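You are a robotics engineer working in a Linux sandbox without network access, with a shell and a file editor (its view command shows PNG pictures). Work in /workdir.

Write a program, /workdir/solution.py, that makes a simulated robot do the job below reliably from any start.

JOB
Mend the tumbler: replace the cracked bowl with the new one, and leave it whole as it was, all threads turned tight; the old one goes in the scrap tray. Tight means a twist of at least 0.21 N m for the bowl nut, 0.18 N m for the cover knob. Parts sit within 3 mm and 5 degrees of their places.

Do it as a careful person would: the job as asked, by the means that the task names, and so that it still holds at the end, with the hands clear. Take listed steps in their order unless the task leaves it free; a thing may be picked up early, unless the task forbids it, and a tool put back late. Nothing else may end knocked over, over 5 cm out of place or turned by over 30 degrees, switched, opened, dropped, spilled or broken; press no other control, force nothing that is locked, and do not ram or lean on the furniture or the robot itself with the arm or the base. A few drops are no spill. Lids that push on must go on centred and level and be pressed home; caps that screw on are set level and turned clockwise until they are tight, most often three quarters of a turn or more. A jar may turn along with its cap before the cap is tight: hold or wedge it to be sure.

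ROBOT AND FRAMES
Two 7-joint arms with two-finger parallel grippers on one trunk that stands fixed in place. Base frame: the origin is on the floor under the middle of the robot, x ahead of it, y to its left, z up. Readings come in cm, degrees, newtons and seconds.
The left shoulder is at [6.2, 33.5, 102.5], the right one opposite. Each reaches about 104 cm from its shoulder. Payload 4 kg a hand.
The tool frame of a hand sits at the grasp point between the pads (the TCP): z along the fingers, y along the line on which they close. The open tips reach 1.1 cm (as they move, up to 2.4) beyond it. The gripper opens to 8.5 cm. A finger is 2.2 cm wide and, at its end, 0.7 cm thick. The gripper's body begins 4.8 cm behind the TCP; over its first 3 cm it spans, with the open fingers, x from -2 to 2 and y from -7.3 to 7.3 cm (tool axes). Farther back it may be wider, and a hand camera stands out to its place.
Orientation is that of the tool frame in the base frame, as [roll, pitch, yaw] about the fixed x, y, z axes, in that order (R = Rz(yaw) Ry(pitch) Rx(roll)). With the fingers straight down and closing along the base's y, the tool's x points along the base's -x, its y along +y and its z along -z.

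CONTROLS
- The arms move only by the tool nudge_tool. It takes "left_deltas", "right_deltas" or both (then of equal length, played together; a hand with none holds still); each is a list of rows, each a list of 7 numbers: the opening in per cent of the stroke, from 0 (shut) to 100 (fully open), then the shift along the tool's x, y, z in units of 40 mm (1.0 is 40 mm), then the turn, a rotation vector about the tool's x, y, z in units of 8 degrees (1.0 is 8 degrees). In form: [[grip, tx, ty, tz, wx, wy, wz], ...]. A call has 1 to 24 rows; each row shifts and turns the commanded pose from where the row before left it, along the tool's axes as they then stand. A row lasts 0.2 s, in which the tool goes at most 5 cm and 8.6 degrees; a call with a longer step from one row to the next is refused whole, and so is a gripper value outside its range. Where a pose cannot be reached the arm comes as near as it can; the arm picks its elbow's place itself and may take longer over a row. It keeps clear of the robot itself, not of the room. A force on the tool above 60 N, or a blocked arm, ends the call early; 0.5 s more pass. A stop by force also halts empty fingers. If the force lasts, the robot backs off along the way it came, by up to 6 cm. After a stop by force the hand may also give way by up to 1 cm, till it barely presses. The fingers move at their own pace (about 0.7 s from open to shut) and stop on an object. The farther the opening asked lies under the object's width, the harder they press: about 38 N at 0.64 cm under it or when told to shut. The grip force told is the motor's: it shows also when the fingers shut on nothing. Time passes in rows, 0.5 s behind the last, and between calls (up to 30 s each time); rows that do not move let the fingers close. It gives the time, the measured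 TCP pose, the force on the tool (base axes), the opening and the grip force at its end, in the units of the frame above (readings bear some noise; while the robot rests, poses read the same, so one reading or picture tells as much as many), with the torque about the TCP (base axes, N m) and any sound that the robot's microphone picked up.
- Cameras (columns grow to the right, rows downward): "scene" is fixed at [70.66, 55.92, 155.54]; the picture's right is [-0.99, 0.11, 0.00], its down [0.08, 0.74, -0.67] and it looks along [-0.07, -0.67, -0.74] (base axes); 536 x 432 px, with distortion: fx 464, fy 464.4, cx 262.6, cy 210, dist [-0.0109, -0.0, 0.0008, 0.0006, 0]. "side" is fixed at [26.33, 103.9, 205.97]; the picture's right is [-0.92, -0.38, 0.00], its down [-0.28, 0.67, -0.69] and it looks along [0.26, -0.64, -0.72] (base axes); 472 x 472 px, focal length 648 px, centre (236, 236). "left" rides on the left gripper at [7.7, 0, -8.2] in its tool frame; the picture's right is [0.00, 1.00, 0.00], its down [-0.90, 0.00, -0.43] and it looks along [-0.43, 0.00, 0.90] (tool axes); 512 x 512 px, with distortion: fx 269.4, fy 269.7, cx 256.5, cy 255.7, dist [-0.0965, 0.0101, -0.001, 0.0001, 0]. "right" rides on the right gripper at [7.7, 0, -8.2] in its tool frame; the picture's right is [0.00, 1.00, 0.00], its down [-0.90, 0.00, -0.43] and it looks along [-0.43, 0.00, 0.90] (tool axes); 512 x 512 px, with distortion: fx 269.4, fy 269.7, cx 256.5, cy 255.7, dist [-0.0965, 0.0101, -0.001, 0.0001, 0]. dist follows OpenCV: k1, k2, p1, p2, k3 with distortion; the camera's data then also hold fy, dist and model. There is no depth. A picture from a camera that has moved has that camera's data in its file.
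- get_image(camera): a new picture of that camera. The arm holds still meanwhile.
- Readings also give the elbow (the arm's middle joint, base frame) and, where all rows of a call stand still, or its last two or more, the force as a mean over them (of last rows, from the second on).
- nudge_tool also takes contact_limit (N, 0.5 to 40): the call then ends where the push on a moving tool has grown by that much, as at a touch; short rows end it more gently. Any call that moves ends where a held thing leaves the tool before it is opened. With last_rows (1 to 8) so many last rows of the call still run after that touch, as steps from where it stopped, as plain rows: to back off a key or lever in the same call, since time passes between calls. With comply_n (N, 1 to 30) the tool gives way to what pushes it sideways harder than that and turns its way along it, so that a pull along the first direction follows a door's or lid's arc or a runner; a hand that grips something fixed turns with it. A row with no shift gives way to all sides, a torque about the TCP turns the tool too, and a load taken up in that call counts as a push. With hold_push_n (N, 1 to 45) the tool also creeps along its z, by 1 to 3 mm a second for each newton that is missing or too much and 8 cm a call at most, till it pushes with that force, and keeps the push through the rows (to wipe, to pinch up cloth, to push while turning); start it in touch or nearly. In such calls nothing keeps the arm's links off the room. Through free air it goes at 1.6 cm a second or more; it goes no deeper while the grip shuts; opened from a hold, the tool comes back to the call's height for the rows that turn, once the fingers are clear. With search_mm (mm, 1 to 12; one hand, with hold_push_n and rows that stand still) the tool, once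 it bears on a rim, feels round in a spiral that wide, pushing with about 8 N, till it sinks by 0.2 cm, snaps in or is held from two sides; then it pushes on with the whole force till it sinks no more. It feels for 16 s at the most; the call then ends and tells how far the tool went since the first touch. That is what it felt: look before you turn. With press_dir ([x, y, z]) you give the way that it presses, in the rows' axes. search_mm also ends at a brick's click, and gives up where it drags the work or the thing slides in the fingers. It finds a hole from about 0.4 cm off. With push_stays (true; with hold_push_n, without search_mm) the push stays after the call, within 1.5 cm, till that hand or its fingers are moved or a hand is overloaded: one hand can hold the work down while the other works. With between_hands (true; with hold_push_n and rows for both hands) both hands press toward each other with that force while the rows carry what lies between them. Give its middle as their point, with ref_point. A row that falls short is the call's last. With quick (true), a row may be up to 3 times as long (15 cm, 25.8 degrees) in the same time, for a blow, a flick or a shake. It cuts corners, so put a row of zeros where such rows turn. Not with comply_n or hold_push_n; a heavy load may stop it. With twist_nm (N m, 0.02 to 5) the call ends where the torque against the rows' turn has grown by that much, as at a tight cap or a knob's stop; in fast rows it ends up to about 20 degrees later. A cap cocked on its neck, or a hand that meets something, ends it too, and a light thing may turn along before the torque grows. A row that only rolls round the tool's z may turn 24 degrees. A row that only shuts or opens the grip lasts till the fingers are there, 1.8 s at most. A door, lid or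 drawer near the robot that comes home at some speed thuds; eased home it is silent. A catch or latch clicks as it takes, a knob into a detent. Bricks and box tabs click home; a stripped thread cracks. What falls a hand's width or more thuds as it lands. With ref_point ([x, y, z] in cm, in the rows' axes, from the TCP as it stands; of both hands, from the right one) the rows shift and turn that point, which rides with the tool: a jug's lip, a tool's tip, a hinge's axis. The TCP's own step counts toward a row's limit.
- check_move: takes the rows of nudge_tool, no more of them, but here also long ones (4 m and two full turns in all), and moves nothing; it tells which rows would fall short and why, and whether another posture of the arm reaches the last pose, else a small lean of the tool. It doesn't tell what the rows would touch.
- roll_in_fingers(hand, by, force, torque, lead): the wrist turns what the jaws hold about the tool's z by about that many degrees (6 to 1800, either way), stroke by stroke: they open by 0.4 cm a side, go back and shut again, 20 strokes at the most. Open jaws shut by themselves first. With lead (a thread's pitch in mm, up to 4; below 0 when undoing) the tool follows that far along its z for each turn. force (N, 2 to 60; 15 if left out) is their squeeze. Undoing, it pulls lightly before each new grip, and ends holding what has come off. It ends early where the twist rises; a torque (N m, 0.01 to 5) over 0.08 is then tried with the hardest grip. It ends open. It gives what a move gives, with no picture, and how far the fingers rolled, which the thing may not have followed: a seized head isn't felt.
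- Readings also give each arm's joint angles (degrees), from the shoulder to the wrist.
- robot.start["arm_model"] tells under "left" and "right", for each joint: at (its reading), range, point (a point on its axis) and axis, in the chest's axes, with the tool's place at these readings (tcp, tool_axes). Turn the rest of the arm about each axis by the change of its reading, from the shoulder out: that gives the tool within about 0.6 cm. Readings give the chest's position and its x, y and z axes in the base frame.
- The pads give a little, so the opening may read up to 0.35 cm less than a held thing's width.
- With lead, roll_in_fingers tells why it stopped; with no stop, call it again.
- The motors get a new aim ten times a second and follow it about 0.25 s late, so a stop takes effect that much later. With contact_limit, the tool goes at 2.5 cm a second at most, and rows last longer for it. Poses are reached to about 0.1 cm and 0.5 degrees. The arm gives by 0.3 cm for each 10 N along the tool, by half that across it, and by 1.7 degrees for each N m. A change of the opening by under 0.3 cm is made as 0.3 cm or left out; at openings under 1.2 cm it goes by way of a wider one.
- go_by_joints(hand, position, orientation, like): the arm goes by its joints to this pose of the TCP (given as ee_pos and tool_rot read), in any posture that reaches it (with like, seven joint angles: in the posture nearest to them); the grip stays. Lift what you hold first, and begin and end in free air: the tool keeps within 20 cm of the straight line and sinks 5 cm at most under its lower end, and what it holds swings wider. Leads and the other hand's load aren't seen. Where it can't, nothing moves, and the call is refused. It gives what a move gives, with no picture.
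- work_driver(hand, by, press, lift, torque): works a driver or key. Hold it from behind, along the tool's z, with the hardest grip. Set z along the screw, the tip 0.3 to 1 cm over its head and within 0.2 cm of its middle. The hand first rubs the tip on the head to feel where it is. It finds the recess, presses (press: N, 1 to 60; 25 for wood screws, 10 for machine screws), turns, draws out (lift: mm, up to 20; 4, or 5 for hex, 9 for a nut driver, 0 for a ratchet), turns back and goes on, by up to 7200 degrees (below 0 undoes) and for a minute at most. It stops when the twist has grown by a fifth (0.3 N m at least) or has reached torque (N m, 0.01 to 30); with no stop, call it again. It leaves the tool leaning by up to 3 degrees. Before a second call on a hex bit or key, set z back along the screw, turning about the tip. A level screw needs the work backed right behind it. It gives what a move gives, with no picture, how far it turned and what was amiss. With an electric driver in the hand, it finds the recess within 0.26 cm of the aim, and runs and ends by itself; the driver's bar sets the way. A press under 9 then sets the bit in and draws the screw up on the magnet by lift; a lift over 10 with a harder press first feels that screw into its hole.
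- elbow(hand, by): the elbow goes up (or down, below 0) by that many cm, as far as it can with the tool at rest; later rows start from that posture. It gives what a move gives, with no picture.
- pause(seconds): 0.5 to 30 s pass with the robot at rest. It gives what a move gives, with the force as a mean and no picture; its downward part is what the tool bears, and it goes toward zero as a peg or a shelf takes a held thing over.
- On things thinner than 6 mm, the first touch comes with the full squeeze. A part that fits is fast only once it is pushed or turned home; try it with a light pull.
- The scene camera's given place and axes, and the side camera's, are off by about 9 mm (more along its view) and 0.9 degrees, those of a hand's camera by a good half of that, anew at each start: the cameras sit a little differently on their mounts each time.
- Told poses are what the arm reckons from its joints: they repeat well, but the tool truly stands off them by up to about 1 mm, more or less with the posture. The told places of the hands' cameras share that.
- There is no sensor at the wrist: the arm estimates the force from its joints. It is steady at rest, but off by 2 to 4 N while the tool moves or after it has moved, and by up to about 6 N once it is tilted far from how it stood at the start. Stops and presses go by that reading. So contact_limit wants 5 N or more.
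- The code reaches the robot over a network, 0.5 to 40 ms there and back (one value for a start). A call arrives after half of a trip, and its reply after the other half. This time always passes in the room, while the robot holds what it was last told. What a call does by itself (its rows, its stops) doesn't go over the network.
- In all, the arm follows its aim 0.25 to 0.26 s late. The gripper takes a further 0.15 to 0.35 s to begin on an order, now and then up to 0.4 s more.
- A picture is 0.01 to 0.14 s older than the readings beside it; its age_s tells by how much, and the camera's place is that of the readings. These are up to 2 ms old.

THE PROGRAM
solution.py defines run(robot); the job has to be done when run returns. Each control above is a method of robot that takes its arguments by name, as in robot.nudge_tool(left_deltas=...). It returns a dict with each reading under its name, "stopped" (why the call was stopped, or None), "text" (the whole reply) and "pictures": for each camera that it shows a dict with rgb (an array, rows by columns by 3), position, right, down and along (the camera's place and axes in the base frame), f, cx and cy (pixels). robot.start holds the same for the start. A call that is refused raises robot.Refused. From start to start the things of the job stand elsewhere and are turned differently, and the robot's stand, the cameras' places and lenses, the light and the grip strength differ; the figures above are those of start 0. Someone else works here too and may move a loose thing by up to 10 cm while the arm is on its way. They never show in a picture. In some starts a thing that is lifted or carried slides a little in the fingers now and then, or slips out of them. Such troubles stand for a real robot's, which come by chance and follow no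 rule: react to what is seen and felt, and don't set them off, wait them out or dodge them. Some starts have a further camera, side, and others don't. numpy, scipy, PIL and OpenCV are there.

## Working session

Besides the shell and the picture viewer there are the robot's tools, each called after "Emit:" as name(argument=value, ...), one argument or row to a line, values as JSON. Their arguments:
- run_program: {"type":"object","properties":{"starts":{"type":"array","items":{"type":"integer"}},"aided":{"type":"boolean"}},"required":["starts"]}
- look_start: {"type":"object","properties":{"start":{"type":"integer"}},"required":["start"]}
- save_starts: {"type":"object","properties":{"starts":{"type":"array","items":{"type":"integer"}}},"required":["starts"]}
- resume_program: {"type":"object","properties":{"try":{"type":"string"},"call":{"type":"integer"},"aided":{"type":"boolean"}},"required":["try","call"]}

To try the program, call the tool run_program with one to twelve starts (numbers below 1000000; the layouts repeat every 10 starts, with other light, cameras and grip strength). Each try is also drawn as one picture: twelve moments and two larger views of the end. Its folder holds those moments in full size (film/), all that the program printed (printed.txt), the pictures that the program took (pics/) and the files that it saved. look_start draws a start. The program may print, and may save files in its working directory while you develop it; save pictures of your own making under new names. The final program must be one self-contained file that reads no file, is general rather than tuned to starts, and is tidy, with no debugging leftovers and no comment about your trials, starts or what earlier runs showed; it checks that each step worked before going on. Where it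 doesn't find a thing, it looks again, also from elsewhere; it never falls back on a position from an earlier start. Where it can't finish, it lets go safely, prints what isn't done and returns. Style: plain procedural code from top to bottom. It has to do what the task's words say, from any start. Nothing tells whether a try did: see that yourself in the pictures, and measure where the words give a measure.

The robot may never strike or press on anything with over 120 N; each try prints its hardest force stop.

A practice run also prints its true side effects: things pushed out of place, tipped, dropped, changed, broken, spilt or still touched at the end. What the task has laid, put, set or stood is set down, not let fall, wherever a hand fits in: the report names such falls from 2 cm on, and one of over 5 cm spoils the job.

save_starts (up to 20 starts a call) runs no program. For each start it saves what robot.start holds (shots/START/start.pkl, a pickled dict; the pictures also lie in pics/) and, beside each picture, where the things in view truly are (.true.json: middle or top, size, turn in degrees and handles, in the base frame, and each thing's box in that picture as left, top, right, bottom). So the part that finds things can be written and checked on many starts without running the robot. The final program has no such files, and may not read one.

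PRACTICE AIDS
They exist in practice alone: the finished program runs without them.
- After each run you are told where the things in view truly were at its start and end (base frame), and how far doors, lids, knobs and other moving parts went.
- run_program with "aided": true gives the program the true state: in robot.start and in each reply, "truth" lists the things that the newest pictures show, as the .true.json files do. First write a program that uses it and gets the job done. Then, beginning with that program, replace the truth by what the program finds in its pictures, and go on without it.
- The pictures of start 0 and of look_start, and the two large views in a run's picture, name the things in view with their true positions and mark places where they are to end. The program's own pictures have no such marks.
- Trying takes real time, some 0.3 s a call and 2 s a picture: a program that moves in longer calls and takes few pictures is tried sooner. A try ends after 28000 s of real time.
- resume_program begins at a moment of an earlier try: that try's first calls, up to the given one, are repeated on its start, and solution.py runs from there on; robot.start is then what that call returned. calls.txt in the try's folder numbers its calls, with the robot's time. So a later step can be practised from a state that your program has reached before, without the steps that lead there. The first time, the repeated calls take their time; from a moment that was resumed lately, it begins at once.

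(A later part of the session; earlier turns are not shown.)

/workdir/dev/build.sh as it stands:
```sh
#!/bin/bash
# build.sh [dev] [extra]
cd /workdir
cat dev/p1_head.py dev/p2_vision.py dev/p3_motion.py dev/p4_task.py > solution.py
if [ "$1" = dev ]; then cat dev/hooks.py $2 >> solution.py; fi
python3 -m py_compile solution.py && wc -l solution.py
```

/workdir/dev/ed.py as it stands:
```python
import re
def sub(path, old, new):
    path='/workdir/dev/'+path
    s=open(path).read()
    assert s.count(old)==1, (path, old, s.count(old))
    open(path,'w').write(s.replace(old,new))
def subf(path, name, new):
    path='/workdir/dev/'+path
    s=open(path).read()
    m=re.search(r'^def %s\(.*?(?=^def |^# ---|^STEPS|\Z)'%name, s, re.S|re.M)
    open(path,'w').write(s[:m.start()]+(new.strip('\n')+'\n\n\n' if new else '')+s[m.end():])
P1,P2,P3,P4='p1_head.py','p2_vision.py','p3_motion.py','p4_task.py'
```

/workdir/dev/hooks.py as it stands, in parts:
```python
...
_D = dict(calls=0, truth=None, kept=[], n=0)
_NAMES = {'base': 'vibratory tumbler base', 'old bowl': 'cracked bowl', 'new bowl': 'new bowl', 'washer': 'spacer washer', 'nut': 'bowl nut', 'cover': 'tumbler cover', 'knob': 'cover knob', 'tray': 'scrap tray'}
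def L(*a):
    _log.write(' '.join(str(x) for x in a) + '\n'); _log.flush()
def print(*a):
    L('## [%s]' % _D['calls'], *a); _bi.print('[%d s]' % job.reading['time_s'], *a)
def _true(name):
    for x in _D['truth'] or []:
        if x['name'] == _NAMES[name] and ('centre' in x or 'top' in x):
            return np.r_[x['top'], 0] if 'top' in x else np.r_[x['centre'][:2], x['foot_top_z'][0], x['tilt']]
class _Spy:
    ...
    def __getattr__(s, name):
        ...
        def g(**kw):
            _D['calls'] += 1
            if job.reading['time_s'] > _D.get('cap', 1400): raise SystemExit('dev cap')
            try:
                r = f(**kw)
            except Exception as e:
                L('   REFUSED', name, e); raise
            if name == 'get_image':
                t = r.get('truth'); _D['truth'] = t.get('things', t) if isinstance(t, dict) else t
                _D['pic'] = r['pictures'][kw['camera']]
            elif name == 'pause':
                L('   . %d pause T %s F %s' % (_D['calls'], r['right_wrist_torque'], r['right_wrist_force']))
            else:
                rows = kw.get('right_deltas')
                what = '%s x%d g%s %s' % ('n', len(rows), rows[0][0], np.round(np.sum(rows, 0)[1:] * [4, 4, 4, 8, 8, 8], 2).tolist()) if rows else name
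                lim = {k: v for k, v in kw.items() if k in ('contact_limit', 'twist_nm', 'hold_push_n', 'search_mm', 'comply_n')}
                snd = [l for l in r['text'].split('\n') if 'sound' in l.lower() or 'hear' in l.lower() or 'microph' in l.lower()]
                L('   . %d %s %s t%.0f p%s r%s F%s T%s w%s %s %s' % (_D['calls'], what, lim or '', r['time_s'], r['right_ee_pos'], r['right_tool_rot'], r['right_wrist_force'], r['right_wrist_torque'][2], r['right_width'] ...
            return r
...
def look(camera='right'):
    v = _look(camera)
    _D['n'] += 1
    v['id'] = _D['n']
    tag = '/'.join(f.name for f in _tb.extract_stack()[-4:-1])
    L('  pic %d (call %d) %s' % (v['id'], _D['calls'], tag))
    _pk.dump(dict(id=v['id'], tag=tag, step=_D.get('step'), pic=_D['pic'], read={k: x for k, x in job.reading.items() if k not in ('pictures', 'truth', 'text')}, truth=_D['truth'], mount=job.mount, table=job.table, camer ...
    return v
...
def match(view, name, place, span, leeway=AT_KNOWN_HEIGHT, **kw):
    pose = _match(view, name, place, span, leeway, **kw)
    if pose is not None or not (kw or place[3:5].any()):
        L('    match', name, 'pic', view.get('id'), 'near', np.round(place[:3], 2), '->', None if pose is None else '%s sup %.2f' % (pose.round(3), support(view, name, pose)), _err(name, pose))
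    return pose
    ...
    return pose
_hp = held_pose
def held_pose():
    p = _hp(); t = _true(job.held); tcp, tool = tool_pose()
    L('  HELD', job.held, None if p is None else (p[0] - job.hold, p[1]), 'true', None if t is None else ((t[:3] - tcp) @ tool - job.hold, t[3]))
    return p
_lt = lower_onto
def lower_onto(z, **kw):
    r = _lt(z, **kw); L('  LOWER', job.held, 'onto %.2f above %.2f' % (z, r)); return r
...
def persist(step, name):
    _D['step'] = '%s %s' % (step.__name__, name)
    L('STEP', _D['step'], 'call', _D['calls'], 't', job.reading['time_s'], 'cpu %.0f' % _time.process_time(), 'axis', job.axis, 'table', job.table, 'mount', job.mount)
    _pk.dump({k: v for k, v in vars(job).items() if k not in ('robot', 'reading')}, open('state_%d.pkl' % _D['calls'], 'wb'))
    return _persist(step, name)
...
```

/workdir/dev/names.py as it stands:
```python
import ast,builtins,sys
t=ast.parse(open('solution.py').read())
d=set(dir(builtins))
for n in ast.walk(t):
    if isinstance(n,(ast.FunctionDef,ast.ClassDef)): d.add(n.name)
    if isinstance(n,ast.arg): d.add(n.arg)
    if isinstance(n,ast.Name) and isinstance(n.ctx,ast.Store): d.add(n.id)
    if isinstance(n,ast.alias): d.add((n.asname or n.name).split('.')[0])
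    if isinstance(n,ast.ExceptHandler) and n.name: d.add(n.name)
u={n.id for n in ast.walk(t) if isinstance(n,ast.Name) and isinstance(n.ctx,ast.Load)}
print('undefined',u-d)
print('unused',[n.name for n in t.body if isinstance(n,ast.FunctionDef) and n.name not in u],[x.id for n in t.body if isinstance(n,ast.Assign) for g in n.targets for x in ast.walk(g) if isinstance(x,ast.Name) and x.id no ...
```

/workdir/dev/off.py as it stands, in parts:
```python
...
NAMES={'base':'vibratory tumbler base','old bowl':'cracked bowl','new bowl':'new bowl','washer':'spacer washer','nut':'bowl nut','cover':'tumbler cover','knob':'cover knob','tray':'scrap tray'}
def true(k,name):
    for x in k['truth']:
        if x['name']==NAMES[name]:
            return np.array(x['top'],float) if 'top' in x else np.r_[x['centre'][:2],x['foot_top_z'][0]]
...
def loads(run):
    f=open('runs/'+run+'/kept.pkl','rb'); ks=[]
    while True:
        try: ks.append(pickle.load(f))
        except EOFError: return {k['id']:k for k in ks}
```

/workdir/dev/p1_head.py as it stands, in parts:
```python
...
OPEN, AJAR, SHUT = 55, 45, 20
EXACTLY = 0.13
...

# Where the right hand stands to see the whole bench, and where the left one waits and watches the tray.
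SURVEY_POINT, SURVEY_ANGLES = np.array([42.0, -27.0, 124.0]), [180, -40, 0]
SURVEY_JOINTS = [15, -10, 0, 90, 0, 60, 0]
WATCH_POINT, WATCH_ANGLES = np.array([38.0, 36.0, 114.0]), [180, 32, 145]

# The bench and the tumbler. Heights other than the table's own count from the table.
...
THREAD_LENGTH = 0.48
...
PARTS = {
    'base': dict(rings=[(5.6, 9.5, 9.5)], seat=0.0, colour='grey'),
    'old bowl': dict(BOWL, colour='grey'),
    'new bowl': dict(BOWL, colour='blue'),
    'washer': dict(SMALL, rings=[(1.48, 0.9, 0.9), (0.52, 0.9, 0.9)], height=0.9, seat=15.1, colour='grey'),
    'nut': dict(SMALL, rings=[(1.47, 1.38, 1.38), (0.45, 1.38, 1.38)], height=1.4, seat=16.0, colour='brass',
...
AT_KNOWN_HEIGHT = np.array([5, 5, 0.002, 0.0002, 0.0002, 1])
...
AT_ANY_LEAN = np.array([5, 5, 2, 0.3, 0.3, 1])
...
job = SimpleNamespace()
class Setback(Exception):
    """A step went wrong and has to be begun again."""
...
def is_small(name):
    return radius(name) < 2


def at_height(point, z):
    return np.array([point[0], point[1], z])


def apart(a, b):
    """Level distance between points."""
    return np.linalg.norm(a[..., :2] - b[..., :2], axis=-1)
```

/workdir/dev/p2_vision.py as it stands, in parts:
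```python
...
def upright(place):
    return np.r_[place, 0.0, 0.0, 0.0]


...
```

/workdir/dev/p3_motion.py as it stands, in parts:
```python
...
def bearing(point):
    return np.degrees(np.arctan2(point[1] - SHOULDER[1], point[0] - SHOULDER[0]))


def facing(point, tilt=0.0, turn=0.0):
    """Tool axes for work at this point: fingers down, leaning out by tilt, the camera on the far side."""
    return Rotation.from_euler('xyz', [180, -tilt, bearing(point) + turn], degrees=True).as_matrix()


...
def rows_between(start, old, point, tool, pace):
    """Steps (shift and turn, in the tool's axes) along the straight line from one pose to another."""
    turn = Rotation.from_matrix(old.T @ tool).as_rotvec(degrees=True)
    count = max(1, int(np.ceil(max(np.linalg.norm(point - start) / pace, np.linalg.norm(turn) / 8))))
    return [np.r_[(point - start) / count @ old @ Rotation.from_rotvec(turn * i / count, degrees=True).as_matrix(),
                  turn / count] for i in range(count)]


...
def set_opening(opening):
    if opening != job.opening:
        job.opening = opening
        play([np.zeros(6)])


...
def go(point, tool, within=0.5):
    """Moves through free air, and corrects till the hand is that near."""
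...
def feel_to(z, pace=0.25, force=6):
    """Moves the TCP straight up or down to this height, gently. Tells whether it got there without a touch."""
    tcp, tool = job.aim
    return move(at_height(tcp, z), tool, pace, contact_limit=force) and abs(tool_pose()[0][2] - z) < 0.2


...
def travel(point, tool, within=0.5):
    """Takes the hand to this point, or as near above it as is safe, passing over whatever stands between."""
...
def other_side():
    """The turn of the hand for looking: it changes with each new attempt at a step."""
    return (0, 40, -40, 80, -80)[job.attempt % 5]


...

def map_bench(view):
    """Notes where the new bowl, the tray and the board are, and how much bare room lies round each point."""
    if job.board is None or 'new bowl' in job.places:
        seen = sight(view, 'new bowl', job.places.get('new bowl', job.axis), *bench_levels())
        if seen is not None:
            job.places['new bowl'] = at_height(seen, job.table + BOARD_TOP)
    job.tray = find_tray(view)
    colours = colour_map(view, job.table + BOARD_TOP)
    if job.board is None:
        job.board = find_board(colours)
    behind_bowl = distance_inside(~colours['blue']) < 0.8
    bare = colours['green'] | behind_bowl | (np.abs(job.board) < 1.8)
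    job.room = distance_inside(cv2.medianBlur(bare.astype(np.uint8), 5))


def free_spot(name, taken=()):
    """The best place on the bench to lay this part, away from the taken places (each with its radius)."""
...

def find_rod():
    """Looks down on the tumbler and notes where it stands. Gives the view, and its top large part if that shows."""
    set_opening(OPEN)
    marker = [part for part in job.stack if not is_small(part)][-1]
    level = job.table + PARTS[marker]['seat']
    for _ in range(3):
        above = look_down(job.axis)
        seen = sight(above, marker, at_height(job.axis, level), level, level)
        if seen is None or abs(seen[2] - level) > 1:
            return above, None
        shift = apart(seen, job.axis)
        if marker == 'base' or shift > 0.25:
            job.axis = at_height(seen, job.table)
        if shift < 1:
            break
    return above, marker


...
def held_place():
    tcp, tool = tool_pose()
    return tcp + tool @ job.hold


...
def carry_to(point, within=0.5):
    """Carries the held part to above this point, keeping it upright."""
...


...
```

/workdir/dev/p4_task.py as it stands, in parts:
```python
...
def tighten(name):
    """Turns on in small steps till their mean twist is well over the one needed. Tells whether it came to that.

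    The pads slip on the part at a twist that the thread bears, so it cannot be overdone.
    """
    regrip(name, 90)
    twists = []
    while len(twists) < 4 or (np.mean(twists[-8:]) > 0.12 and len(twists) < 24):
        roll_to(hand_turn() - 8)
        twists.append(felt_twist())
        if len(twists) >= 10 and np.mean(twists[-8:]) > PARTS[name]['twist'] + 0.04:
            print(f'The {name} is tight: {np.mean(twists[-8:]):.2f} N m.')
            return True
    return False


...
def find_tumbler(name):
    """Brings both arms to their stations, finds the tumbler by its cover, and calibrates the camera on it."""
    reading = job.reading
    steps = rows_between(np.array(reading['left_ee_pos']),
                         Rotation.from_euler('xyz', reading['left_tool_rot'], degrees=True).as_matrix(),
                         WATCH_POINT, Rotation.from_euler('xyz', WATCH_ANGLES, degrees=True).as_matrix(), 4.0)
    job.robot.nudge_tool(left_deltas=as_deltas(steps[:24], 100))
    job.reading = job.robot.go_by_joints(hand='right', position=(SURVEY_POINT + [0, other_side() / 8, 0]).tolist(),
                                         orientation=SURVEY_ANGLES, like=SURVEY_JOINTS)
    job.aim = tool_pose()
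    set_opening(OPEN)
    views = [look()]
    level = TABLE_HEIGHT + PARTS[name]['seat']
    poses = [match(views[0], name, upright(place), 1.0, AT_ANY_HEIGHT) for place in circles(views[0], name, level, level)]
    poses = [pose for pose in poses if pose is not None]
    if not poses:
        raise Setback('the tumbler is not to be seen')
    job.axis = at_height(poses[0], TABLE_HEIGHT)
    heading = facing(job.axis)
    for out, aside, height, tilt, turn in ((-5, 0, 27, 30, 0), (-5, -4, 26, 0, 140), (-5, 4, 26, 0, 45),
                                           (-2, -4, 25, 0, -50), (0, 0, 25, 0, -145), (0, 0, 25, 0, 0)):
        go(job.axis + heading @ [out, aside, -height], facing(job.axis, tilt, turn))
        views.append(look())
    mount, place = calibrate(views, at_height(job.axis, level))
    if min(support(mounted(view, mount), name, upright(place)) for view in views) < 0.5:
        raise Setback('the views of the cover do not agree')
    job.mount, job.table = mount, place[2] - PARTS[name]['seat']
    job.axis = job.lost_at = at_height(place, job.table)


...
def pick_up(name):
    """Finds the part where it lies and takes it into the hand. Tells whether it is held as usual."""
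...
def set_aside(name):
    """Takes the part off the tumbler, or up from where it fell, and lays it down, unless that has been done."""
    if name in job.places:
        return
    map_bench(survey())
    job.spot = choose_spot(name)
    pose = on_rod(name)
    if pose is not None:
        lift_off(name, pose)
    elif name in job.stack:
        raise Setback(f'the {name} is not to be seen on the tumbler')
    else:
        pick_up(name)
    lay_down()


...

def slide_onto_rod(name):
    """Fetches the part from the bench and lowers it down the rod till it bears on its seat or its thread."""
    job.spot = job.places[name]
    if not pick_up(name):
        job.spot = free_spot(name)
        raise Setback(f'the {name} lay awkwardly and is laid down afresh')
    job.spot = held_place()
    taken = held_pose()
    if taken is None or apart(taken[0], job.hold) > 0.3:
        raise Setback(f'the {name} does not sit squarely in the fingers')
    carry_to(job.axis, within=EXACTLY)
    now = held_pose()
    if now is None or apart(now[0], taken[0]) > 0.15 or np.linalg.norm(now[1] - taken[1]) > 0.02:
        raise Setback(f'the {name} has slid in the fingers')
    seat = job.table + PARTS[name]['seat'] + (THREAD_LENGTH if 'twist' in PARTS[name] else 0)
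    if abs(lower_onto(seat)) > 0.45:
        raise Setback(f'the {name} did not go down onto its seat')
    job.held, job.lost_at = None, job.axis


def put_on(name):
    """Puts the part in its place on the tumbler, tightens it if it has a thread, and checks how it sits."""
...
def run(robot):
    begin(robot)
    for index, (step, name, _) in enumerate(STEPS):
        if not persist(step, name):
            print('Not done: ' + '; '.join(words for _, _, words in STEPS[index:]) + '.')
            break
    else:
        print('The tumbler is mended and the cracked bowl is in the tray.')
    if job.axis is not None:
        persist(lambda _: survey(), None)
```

```bash
cd /workdir && cat > /tmp/e.py <<'E'
exec(open('/workdir/dev/ed.py').read())
sub(P1,"""# Where the right hand stands to see the whole bench, and where the left one waits and watches the tray.
SURVEY_POINT, SURVEY_ANGLES = np.array([42.0, -27.0, 124.0]), [180, -40, 0]
SURVEY_JOINTS = [15, -10, 0, 90, 0, 60, 0]
WATCH_POINT, WATCH_ANGLES = np.array([38.0, 36.0, 114.0]), [180, 32, 145]
""","""# Where the right hand stands to see the whole bench and where it rests (point, tilt, joint angles),
# and where the left one waits and watches the tray (point, orientation).
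SURVEY = np.array([42.0, -27.0, 124.0]), 40, [10, -20, 0, 99, 0, 60, 0]
REST = np.array([60.0, -27.0, 112.0]), 20, [7, 20, 0, 80, 0, 60, 0]
WATCH = np.array([38.0, 36.0, 114.0]), [180, 32, 145]
""")
subf(P3,'tool_pose','''
def orientation(angles):
    return Rotation.from_euler('xyz', angles, degrees=True).as_matrix()


def tool_pose():
    return np.array(job.reading['right_ee_pos'], float), orientation(job.reading['right_tool_rot'])
''')
sub(P3,"return Rotation.from_euler('xyz', [180, -tilt, bearing(point) + turn], degrees=True).as_matrix()","return orientation([180, -tilt, bearing(point) + turn])")
sub(P3,"and abs(tool_pose()[0][2] - z) < 0.2","and abs(tool_pose()[0][2] - z) < 0.35")
subf(P3,'survey','''
def swing_to(point, tilt, joints):
    """Goes by the joints, which also puts the arm back in a good posture."""
    job.reading = job.robot.go_by_joints(hand='right', position=point.tolist(), orientation=[180, -tilt, 0], like=joints)
    job.aim = tool_pose()


def withdraw():
    set_opening(OPEN)
    travel(REST[0], orientation([180, -REST[1], 0]))


def survey():
    """A view of the whole bench. The hand must be high and clear."""
    swing_to(SURVEY[0] + [0, other_side() / 10, 0], *SURVEY[1:])
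    view = look()
    swing_to(*REST)
    return view
''')
sub(P3,'''def map_bench(view):
    """Notes where the new bowl, the tray and the board are, and how much bare room lies round each point."""
''','''def map_bench():
    """Notes where the new bowl, the tray and the board are, and how much bare room lies round each point."""
    withdraw()
    view = survey()
''')
subf(P3,'held_pose','''
def seen_hold():
    """The place of the held part in the tool's axes, as the camera sees it; far off if it does not."""
    tcp, tool = tool_pose()
    leeway = AT_KNOWN_HEIGHT if is_small(job.held) else AT_ANY_LEAN
    pose = match(look(), job.held, upright(held_place()), 0.5, leeway)
    return np.full(3, 99.0) if pose is None else (pose[:3] - tcp) @ tool
''')
s=open('/workdir/dev/'+P4).read().replace("map_bench(survey())","map_bench()"); open('/workdir/dev/'+P4,'w').write(s)
sub(P4,"""    steps = rows_between(np.array(reading['left_ee_pos']),
                         Rotation.from_euler('xyz', reading['left_tool_rot'], degrees=True).as_matrix(),
                         WATCH_POINT, Rotation.from_euler('xyz', WATCH_ANGLES, degrees=True).as_matrix(), 4.0)
""","""    steps = rows_between(np.array(reading['left_ee_pos']), orientation(reading['left_tool_rot']),
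                         WATCH[0], orientation(WATCH[1]), 4.0)
""")
sub(P4,"""    job.reading = job.robot.go_by_joints(hand='right', position=(SURVEY_POINT + [0, other_side() / 8, 0]).tolist(),
                                         orientation=SURVEY_ANGLES, like=SURVEY_JOINTS)
    job.aim = tool_pose()
    set_opening(OPEN)
    views = [look()]
""","""    if job.axis is not None:
        withdraw()
    set_opening(OPEN)
    views = [survey()]
""")
sub(P4,"persist(lambda _: survey(), None)","persist(lambda _: withdraw(), None)")
sub(P4,"if len(twists) >= 10 and np.mean(twists[-8:]) > PARTS[name]['twist'] + 0.04:","if len(twists) >= 12 and min(np.mean(twists[-8:]), np.mean(twists[-4:])) > PARTS[name]['twist'] + 0.04:")
subf(P4,'slide_onto_rod','''
def slide_onto_rod(name):
    """Lowers the held part down the rod onto its seat or its thread. Where it bears on the tip, it feels round."""
    taken = seen_hold()
    if apart(taken, job.hold) > 0.3:
        raise Setback(f'the {name} does not sit squarely in the fingers')
    carry_to(job.axis, within=EXACTLY)
    seat = job.table + PARTS[name]['seat'] + (THREAD_LENGTH if 'twist' in PARTS[name] else 0)
    for probe in range(8):
        above = lower_onto(seat)
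        if above < -0.45:
            break
        if above < 0.45 or (above < PARTS[name]['headroom'] and np.linalg.norm(seen_hold() - taken) > 0.2):
            job.held, job.lost_at = None, job.axis
            return
        feel_to(tool_pose()[0][2] + 0.6)
        aside = 0.12 * min(probe, 1) * np.array([np.cos(2.4 * probe), np.sin(2.4 * probe), 0])
        tool = facing(job.axis, job.tilt)
        go(at_height(job.axis + aside - tool @ job.hold, job.aim[0][2]), tool, within=EXACTLY)
    raise Setback(f'the {name} did not go down onto its seat')
''')
sub(P4,"""    find_rod()
    slide_onto_rod(name)
""","""    find_rod()
    job.spot = job.places[name]
    if not pick_up(name):
        job.spot = free_spot(name)
        raise Setback(f'the {name} lay awkwardly and is laid down afresh')
    job.spot = held_place()
    slide_onto_rod(name)
""")
sub('hooks.py',"""_hp = held_pose
def held_pose():
    p = _hp(); t = _true(job.held); tcp, tool = tool_pose()
    L('  HELD', job.held, None if p is None else (p[0] - job.hold, p[1]), 'true', None if t is None else ((t[:3] - tcp) @ tool - job.hold, t[3]))
""","""_hp = seen_hold
def seen_hold():
    p = _hp(); t = _true(job.held); tcp, tool = tool_pose()
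    L('  HELD', job.held, (p - job.hold).round(2), 'true', None if t is None else ((t[:3] - tcp) @ tool - job.hold).round(2))
""")
sub('hooks.py',"""            try:
                r = f(**kw)
""","""            try:
                r = _D['drop'](f, kw) if name == 'nudge_tool' and job.held and 'drop' in _D else f(**kw)
""")
sub('hooks.py',"L('   . %d %s %s t%.0f","_D['j1'] = max(_D.get('j1', 0), abs(r['right_joint angles'][2]))\n                L('   . %d %s %s t%.0f")
sub('hooks.py',"'cpu %.0f' % _time.process_time(),","'cpu %.0f j3 %.0f' % (_time.process_time(), _D.pop('j1', 0)),")
E
python3 /tmp/e.py && cat > dev/x_drop.py <<'E'

# dev only: lets go of the held part at a random moment, to exercise the recovery
_D['cap'] = 2300
def _drop(f, kw):
    plan = _D.get('plan')
    rows = kw['right_deltas']
    if not plan or rows[0][0] != SHUT:
        return f(**kw)
    tcp, tool = job.aim
    for k, row in enumerate(rows):
        step = np.array(row[1:]) * [4, 4, 4, 8, 8, 8]
        before = apart(tcp, job.axis)
        tcp, tool = tcp + tool @ step[:3], tool @ Rotation.from_rotvec(step[3:], degrees=True).as_matrix()
        plan['rows'] -= 1
        if plan['rows'] <= 0 or (before - plan['r']) * (apart(tcp, job.axis) - plan['r']) < 0:
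            _D['plan'] = None
            k0 = max(k - 1, 0)
            new = rows[:k0] + [[45] + x[1:] for x in (rows[k0:k0 + 3] + [[0] * 7] * 3)[:3]]
            f(**dict(kw, right_deltas=new[:24]))
            r = f(right_deltas=[[SHUT, 0, 0, 0, 0, 0, 0]]); _D['calls'] += 1
            t = job.robot.get_image(camera='scene')
            L('DROP', job.held, 'at', (tcp + tool @ job.hold - job.axis).round(1), 'r %.1f' % apart(tcp, job.axis), 'w', r['right_width'], '->', [(np.round(np.array(x['centre']) - job.axis, 1).tolist(), x['tilt']) for x in _D['truth'] if x['name'] == _NAMES[job.held]])
            return dict(r, stopped='emulated')
    return f(**kw)
_D['drop'] = _drop
_th = take_hold
def take_hold(name, place):
    _th(name, place)
    rng = _D.setdefault('rng', np.random.default_rng(int(abs(job.axis[0]) * 1000)))
    _D['plan'] = None
    if job.attempt == 0 and not _D['step'].startswith('scrap'):
        near = rng.random() < NEAR
        _D['plan'] = dict(rows=999, r=rng.uniform(0.5, 17)) if near else dict(rows=int(rng.integers(3, 60)), r=-1)
NEAR = 0.0
E
dev/build.sh dev dev/x_drop.py; python3 dev/names.py
```

```text
1234 solution.py
undefined set()
unused [] []
```

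Emit:
run_program(
  starts=[36,37,38,39],
  aided=true,
)

```text
start 36: the program ran to its end; ended at 1251 s after 630 calls; force stops 0; side effects: none; picture: runs/013_start36/film.png
truly, at the start (base frame, cm): vibratory tumbler base middle [68.3, -15.9, 84.3], turned -68.0 degrees; new bowl middle [63.3, -49.5, 78.4], turned 43.0 degrees; tumbler cover middle [68.3, -15.9, 91.7], turned -68.0 degrees; cover knob middle [68.3, -15.9, 94.4], turned -68.0 degrees; cracked bowl middle [68.3, -15.9, 87.0], turned -68.0 degrees; scrap tray top [72.9, 10.3, 74.4], turned -115.0 degrees; scrap tray middle [72.9, 10.3, 75.3], turned -115.0 degrees
truly, at the end (base frame, cm): vibratory tumbler base middle [68.3, -15.9, 84.3], turned -68.0 degrees; new bowl middle [68.3, -15.8, 87.0], turned 72.0 degrees; spacer washer middle [66.9, -12.1, 84.5], turned -69.0 degrees; tumbler cover middle [79.0, -39.9, 76.7], turned -88.0 degrees; bowl nut middle [56.1, -29.9, 74.7], turned 19.0 degrees; cover knob middle [57.1, -71.0, 74.9], turned 94.0 degrees; cracked bowl middle [73.0, 10.2, 77.9], turned -50.0 degrees; scrap tray top [72.9, 10.3, 74.4], turned -115.0 degrees; scrap tray middle [72.9, 10.3, 75.3], turned -115.0 degrees; tumbler leaflet middle [105.9, -18.5, 87.3], turned -81.0 degrees; tumbler parts board middle [72.7, -47.5, 74.4], turned -84.0 degrees
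[233 s] Setback: the knob slipped out of the fingers.
[301 s] Setback: the cover slipped out of the fingers.
[479 s] Setback: the nut slipped out of the fingers.
[561 s] Setback: the washer slipped out of the fingers.
[635 s] Setback: the old bowl slipped out of the fingers.
[732 s] Setback: the new bowl slipped out of the fingers.
[842 s] Setback: the washer slipped out of the fingers.
[973 s] Setback: the washer is nowhere to be seen.
[1102 s] Setback: the washer is nowhere to be seen.
[1191 s] Setback: the arm fell short of its aim.
[1219 s] Setback: the arm fell short of its aim.
[1222 s] Setback: the arm fell short of its aim.
[1225 s] Setback: the arm fell short of its aim.
[1227 s] Setback: the arm fell short of its aim.
[1227 s] Not done: put on the washer; screw the nut tight; put on the cover; screw the knob tight; check that the cracked bowl is still in the tray.
[1230 s] Setback: the arm fell short of its aim.
[1233 s] Setback: the arm fell short of its aim.
[1236 s] Setback: the arm fell short of its aim.
[1239 s] Setback: the arm fell short of its aim.
[1242 s] Setback: the arm fell short of its aim.
[1245 s] Setback: the arm fell short of its aim.
[1248 s] Setback: the arm fell short of its aim.
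[1250 s] Setback: the arm fell short of its aim.

start 37: the program ran to its end; ended at 1019 s after 304 calls; force stops 0; side effects: none; picture: runs/013_start37/film.png
truly, at the start (base frame, cm): vibratory tumbler base middle [61.5, -4.3, 84.3], turned -107.0 degrees; new bowl middle [63.0, -42.3, 78.4], turned -53.0 degrees; tumbler cover middle [61.5, -4.3, 91.7], turned -107.0 degrees; cover knob middle [61.5, -4.3, 94.4], turned -107.0 degrees; cracked bowl middle [61.5, -4.3, 87.0], turned -107.0 degrees; scrap tray top [63.5, 20.8, 74.4], turned -73.0 degrees; scrap tray middle [63.5, 20.8, 75.3], turned -73.0 degrees
truly, at the end (base frame, cm): vibratory tumbler base middle [61.5, -4.3, 84.3], turned -107.0 degrees; new bowl middle [63.0, -42.3, 78.4], turned -53.0 degrees; tumbler cover middle [63.7, -9.5, 91.8], turned -117.0 degrees; cover knob middle [55.1, -24.9, 75.8], turned -36.0 degrees; cracked bowl middle [61.5, -4.3, 87.0], turned -107.0 degrees; scrap tray top [63.5, 20.8, 74.4], turned -73.0 degrees; tumbler parts board middle [67.0, -33.9, 74.4], turned -89.0 degrees
[198 s] Setback: the cover slipped out of the fingers.
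[343 s] Setback: the arm fell short of its aim.
[461 s] Setback: the arm fell short of its aim.
[542 s] Setback: the arm fell short of its aim.
[623 s] Setback: the arm fell short of its aim.
[750 s] Setback: the cover is nowhere to be seen.
[893 s] Setback: the arm fell short of its aim.
[1007 s] Setback: the cover is nowhere to be seen.
[1007 s] Not done: take off the cover; unscrew the nut; take off the washer; take off the cracked bowl; put the cracked bowl in the tray; put on the new bowl; put on the washer; screw the nut tight; put on the cover; screw the knob tight; check that the cracked bowl is still in the tray.

start 38: the program ran to its end; ended at 1118 s after 566 calls; force stops 0; side effects: none; picture: runs/013_start38/film.png
truly, at the start (base frame, cm): vibratory tumbler base middle [69.5, -13.3, 84.3], turned -88.0 degrees; new bowl middle [74.2, -36.9, 78.4], turned 132.0 degrees; tumbler cover middle [69.5, -13.3, 91.7], turned -88.0 degrees; cover knob middle [69.5, -13.3, 94.4], turned -88.0 degrees; cracked bowl middle [69.5, -13.3, 87.0], turned -88.0 degrees; scrap tray top [71.5, 10.7, 74.4], turned -83.0 degrees
truly, at the end (base frame, cm): vibratory tumbler base middle [69.5, -13.3, 84.3], turned -88.0 degrees; new bowl middle [74.2, -36.9, 78.4], turned 132.0 degrees; tumbler cover middle [69.5, -13.3, 91.7], turned -88.0 degrees; cover knob middle [64.2, -35.3, 75.8], turned 138.0 degrees; cracked bowl middle [69.5, -13.3, 87.0], turned -88.0 degrees; scrap tray top [71.5, 10.7, 74.4], turned -83.0 degrees; tumbler parts board middle [72.8, -45.5, 74.4], turned -91.0 degrees
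[217 s] Setback: the knob slipped out of the fingers.
[350 s] Setback: the knob is nowhere to be seen.
[474 s] Setback: the knob is nowhere to be seen.
[574 s] Setback: the knob is nowhere to be seen.
[723 s] Setback: the knob is nowhere to be seen.
[857 s] Setback: the knob is nowhere to be seen.
[986 s] Setback: the knob is nowhere to be seen.
[1111 s] Setback: the knob is nowhere to be seen.
[1111 s] Not done: unscrew the knob; take off the cover; unscrew the nut; take off the washer; take off the cracked bowl; put the cracked bowl in the tray; put on the new bowl; put on the washer; screw the nut tight; put on the cover; screw the knob tight; check that the cracked bowl is still in the tray.

start 39: the program ran to its end; ended at 1546 s after 843 calls; force stops 0; side effects: none; picture: runs/013_start39/film.png
truly, at the start (base frame, cm): vibratory tumbler base middle [67.9, -15.7, 84.3], turned -123.0 degrees; new bowl middle [65.0, -52.0, 78.4], turned -141.0 degrees; tumbler cover middle [67.9, -15.7, 91.7], turned -123.0 degrees; cover knob middle [67.9, -15.7, 94.4], turned -123.0 degrees; cracked bowl middle [67.9, -15.7, 87.0], turned -123.0 degrees; scrap tray top [75.4, 8.4, 74.4], turned -94.0 degrees
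truly, at the end (base frame, cm): vibratory tumbler base middle [67.9, -15.7, 84.3], turned -123.0 degrees; new bowl middle [67.8, -15.7, 87.0], turned -107.0 degrees; spacer washer middle [67.8, -15.7, 89.5], turned -132.0 degrees; tumbler cover middle [67.9, -15.7, 91.7], turned -123.0 degrees; bowl nut middle [67.9, -15.7, 90.7], turned 55.0 degrees; cover knob middle [67.9, -15.7, 94.4], turned -37.0 degrees; cracked bowl middle [75.6, 8.4, 77.9], turned -108.0 degrees; scrap tray top [75.4, 8.4, 74.4], turned -94.0 degrees; tumbler parts board middle [72.5, -42.2, 74.4], turned -93.0 degrees
[171 s] Setback: the knob slipped out of the fingers.
[247 s] Setback: the cover slipped out of the fingers.
[478 s] Setback: the nut slipped out of the fingers.
[548 s] Setback: the washer slipped out of the fingers.
[610 s] Setback: the old bowl slipped out of the fingers.
[700 s] Setback: the new bowl slipped out of the fingers.
[810 s] Setback: the washer slipped out of the fingers.
[919 s] Setback: the nut slipped out of the fingers.
[994 s] Setback: the nut slipped out of the fingers.
[1187 s] The nut is tight: 0.29 N m.
[1213 s] Setback: the cover slipped out of the fingers.
[1303 s] Setback: the knob lay awkwardly and is laid down afresh.
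[1309 s] Setback: the knob slipped out of the fingers.
[1521 s] The knob is tight: 0.52 N m.
[1541 s] The tumbler is mended and the cracked bowl is in the tray.
```

```bash
cd /workdir; for r in 36 37 38 39; do echo == $r; grep -h "^DROP" runs/013_start$r/log.txt | cut -c1-150; grep "^STEP" runs/013_start$r/log.txt | sed 's/.*j3 \([0-9]*\).*/\1/' | tr '\n' ' '; echo; done; python3 - <<'E'
exec(open('dev/off.py').read())
for run,n in (('013_start36','washer'),('013_start37','cover'),('013_start38','knob')):
    ks=loads(run); k=[k for k in ks.values() if true(k,n) is not None][-1]
    print(run,k['id'],[x for x in k['truth'] if x['name']==NAMES[n]])
E
```

```text
== 36
DROP knob at [ -6.3 -53.1   8.6] r 53.4 w 1.72 -> [([-5.8, -52.9, 1.0], 0)]
DROP cover at [ 0.1  0.  18.8] r 0.2 w 1.68 -> [([-0.0, 0.0, 17.8], 0)]
DROP nut at [ -1.3 -53.1   8. ] r 53.1 w 1.68 -> [([-1.4, -53.1, 0.8], 0)]
DROP washer at [ -1.3 -53.1   3.5] r 53.1 w 1.64 -> [([-1.1, -53.0, 0.5], 0)]
DROP old bowl at [ 0.1  0.  11.9] r 0.6 w 1.72 -> [([0.1, 0.0, 13.1], 0)]
DROP new bowl at [ 0.   0.  15.9] r 0.7 w 1.68 -> [([-0.0, 0.2, 13.1], 0)]
DROP washer at [-1.   2.6 21.7] r 2.8 w 1.72 -> [([-1.5, 3.7, 10.6], 6)]
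0 69 56 22 77 16 22 11 22 120 
== 37
DROP knob at [ -6.5 -20.7   1.2] r 21.7 w 3.0 -> [([-6.4, -20.7, 1.9], 0)]
DROP cover at [ 3.  -7.7 21.7] r 8.3 w 1.72 -> [([2.2, -5.2, 17.9], 37)]
0 42 62 75 
== 38
0 36 44 
== 39
DROP knob at [ -5.9 -53.3   9.5] r 53.6 w 1.71 -> [([-12.0, -57.6, 0.9], 180)]
DROP cover at [  4.1 -19.3   8.6] r 19.6 w 1.68 -> [([4.1, -19.2, 2.7], 0)]
DROP nut at [ -5.9 -19.3   9. ] r 20.2 w 1.77 -> [([-5.9, -19.2, 1.6], 0)]
DROP washer at [ -6.9 -17.3   4.3] r 18.6 w 1.68 -> [([-6.9, -17.3, 1.3], 0)]
DROP old bowl at [-0.  -0.  13.8] r 0.6 w 1.71 -> [([-0.0, 0.1, 13.0], 0)]
DROP new bowl at [ 0.  0. 21.] r 0.5 w 1.68 -> [([-0.1, 0.0, 13.0], 0)]
DROP washer at [ 0.  0. 21.] r 0.0 w 1.65 -> [([0.0, 0.1, 15.5], 0)]
DROP nut at [  1.8 -16.3   7.3] r 16.4 w 1.65 -> [([1.7, -16.3, 1.6], 0)]
DROP cover at [  4.7 -38.3  13.6] r 38.5 w 1.68 -> [([4.9, -38.7, 2.7], 0)]
DROP knob at [ -2.9 -23.    9.5] r 23.2 w 1.71 -> [([-1.8, -28.4, 1.8], 0)]
0 87 55 17 80 22 22 12 22 22 62 41 52 11 
013_start36 128 [{'name': 'spacer washer', 'centre': [66.9, -12.1, 84.5], 'size': [3.0, 3.0, 0.9], 'yaw': -69.0, 'tilt': 6, 'foot_top_z': [83.9, 85.1]}]
013_start37 98 [{'name': 'tumbler cover', 'centre': [63.7, -9.5, 91.8], 'size': [15.6, 15.6, 3.6], 'yaw': -117.0, 'tilt': 37, 'foot_top_z': [83.7, 99.9]}]
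013_start38 183 [{'name': 'cover knob', 'centre': [64.2, -35.3, 75.8], 'size': [3.0, 3.0, 1.8], 'yaw': 138.0, 'tilt': 180, 'foot_top_z': [74.9, 76.6]}]
```

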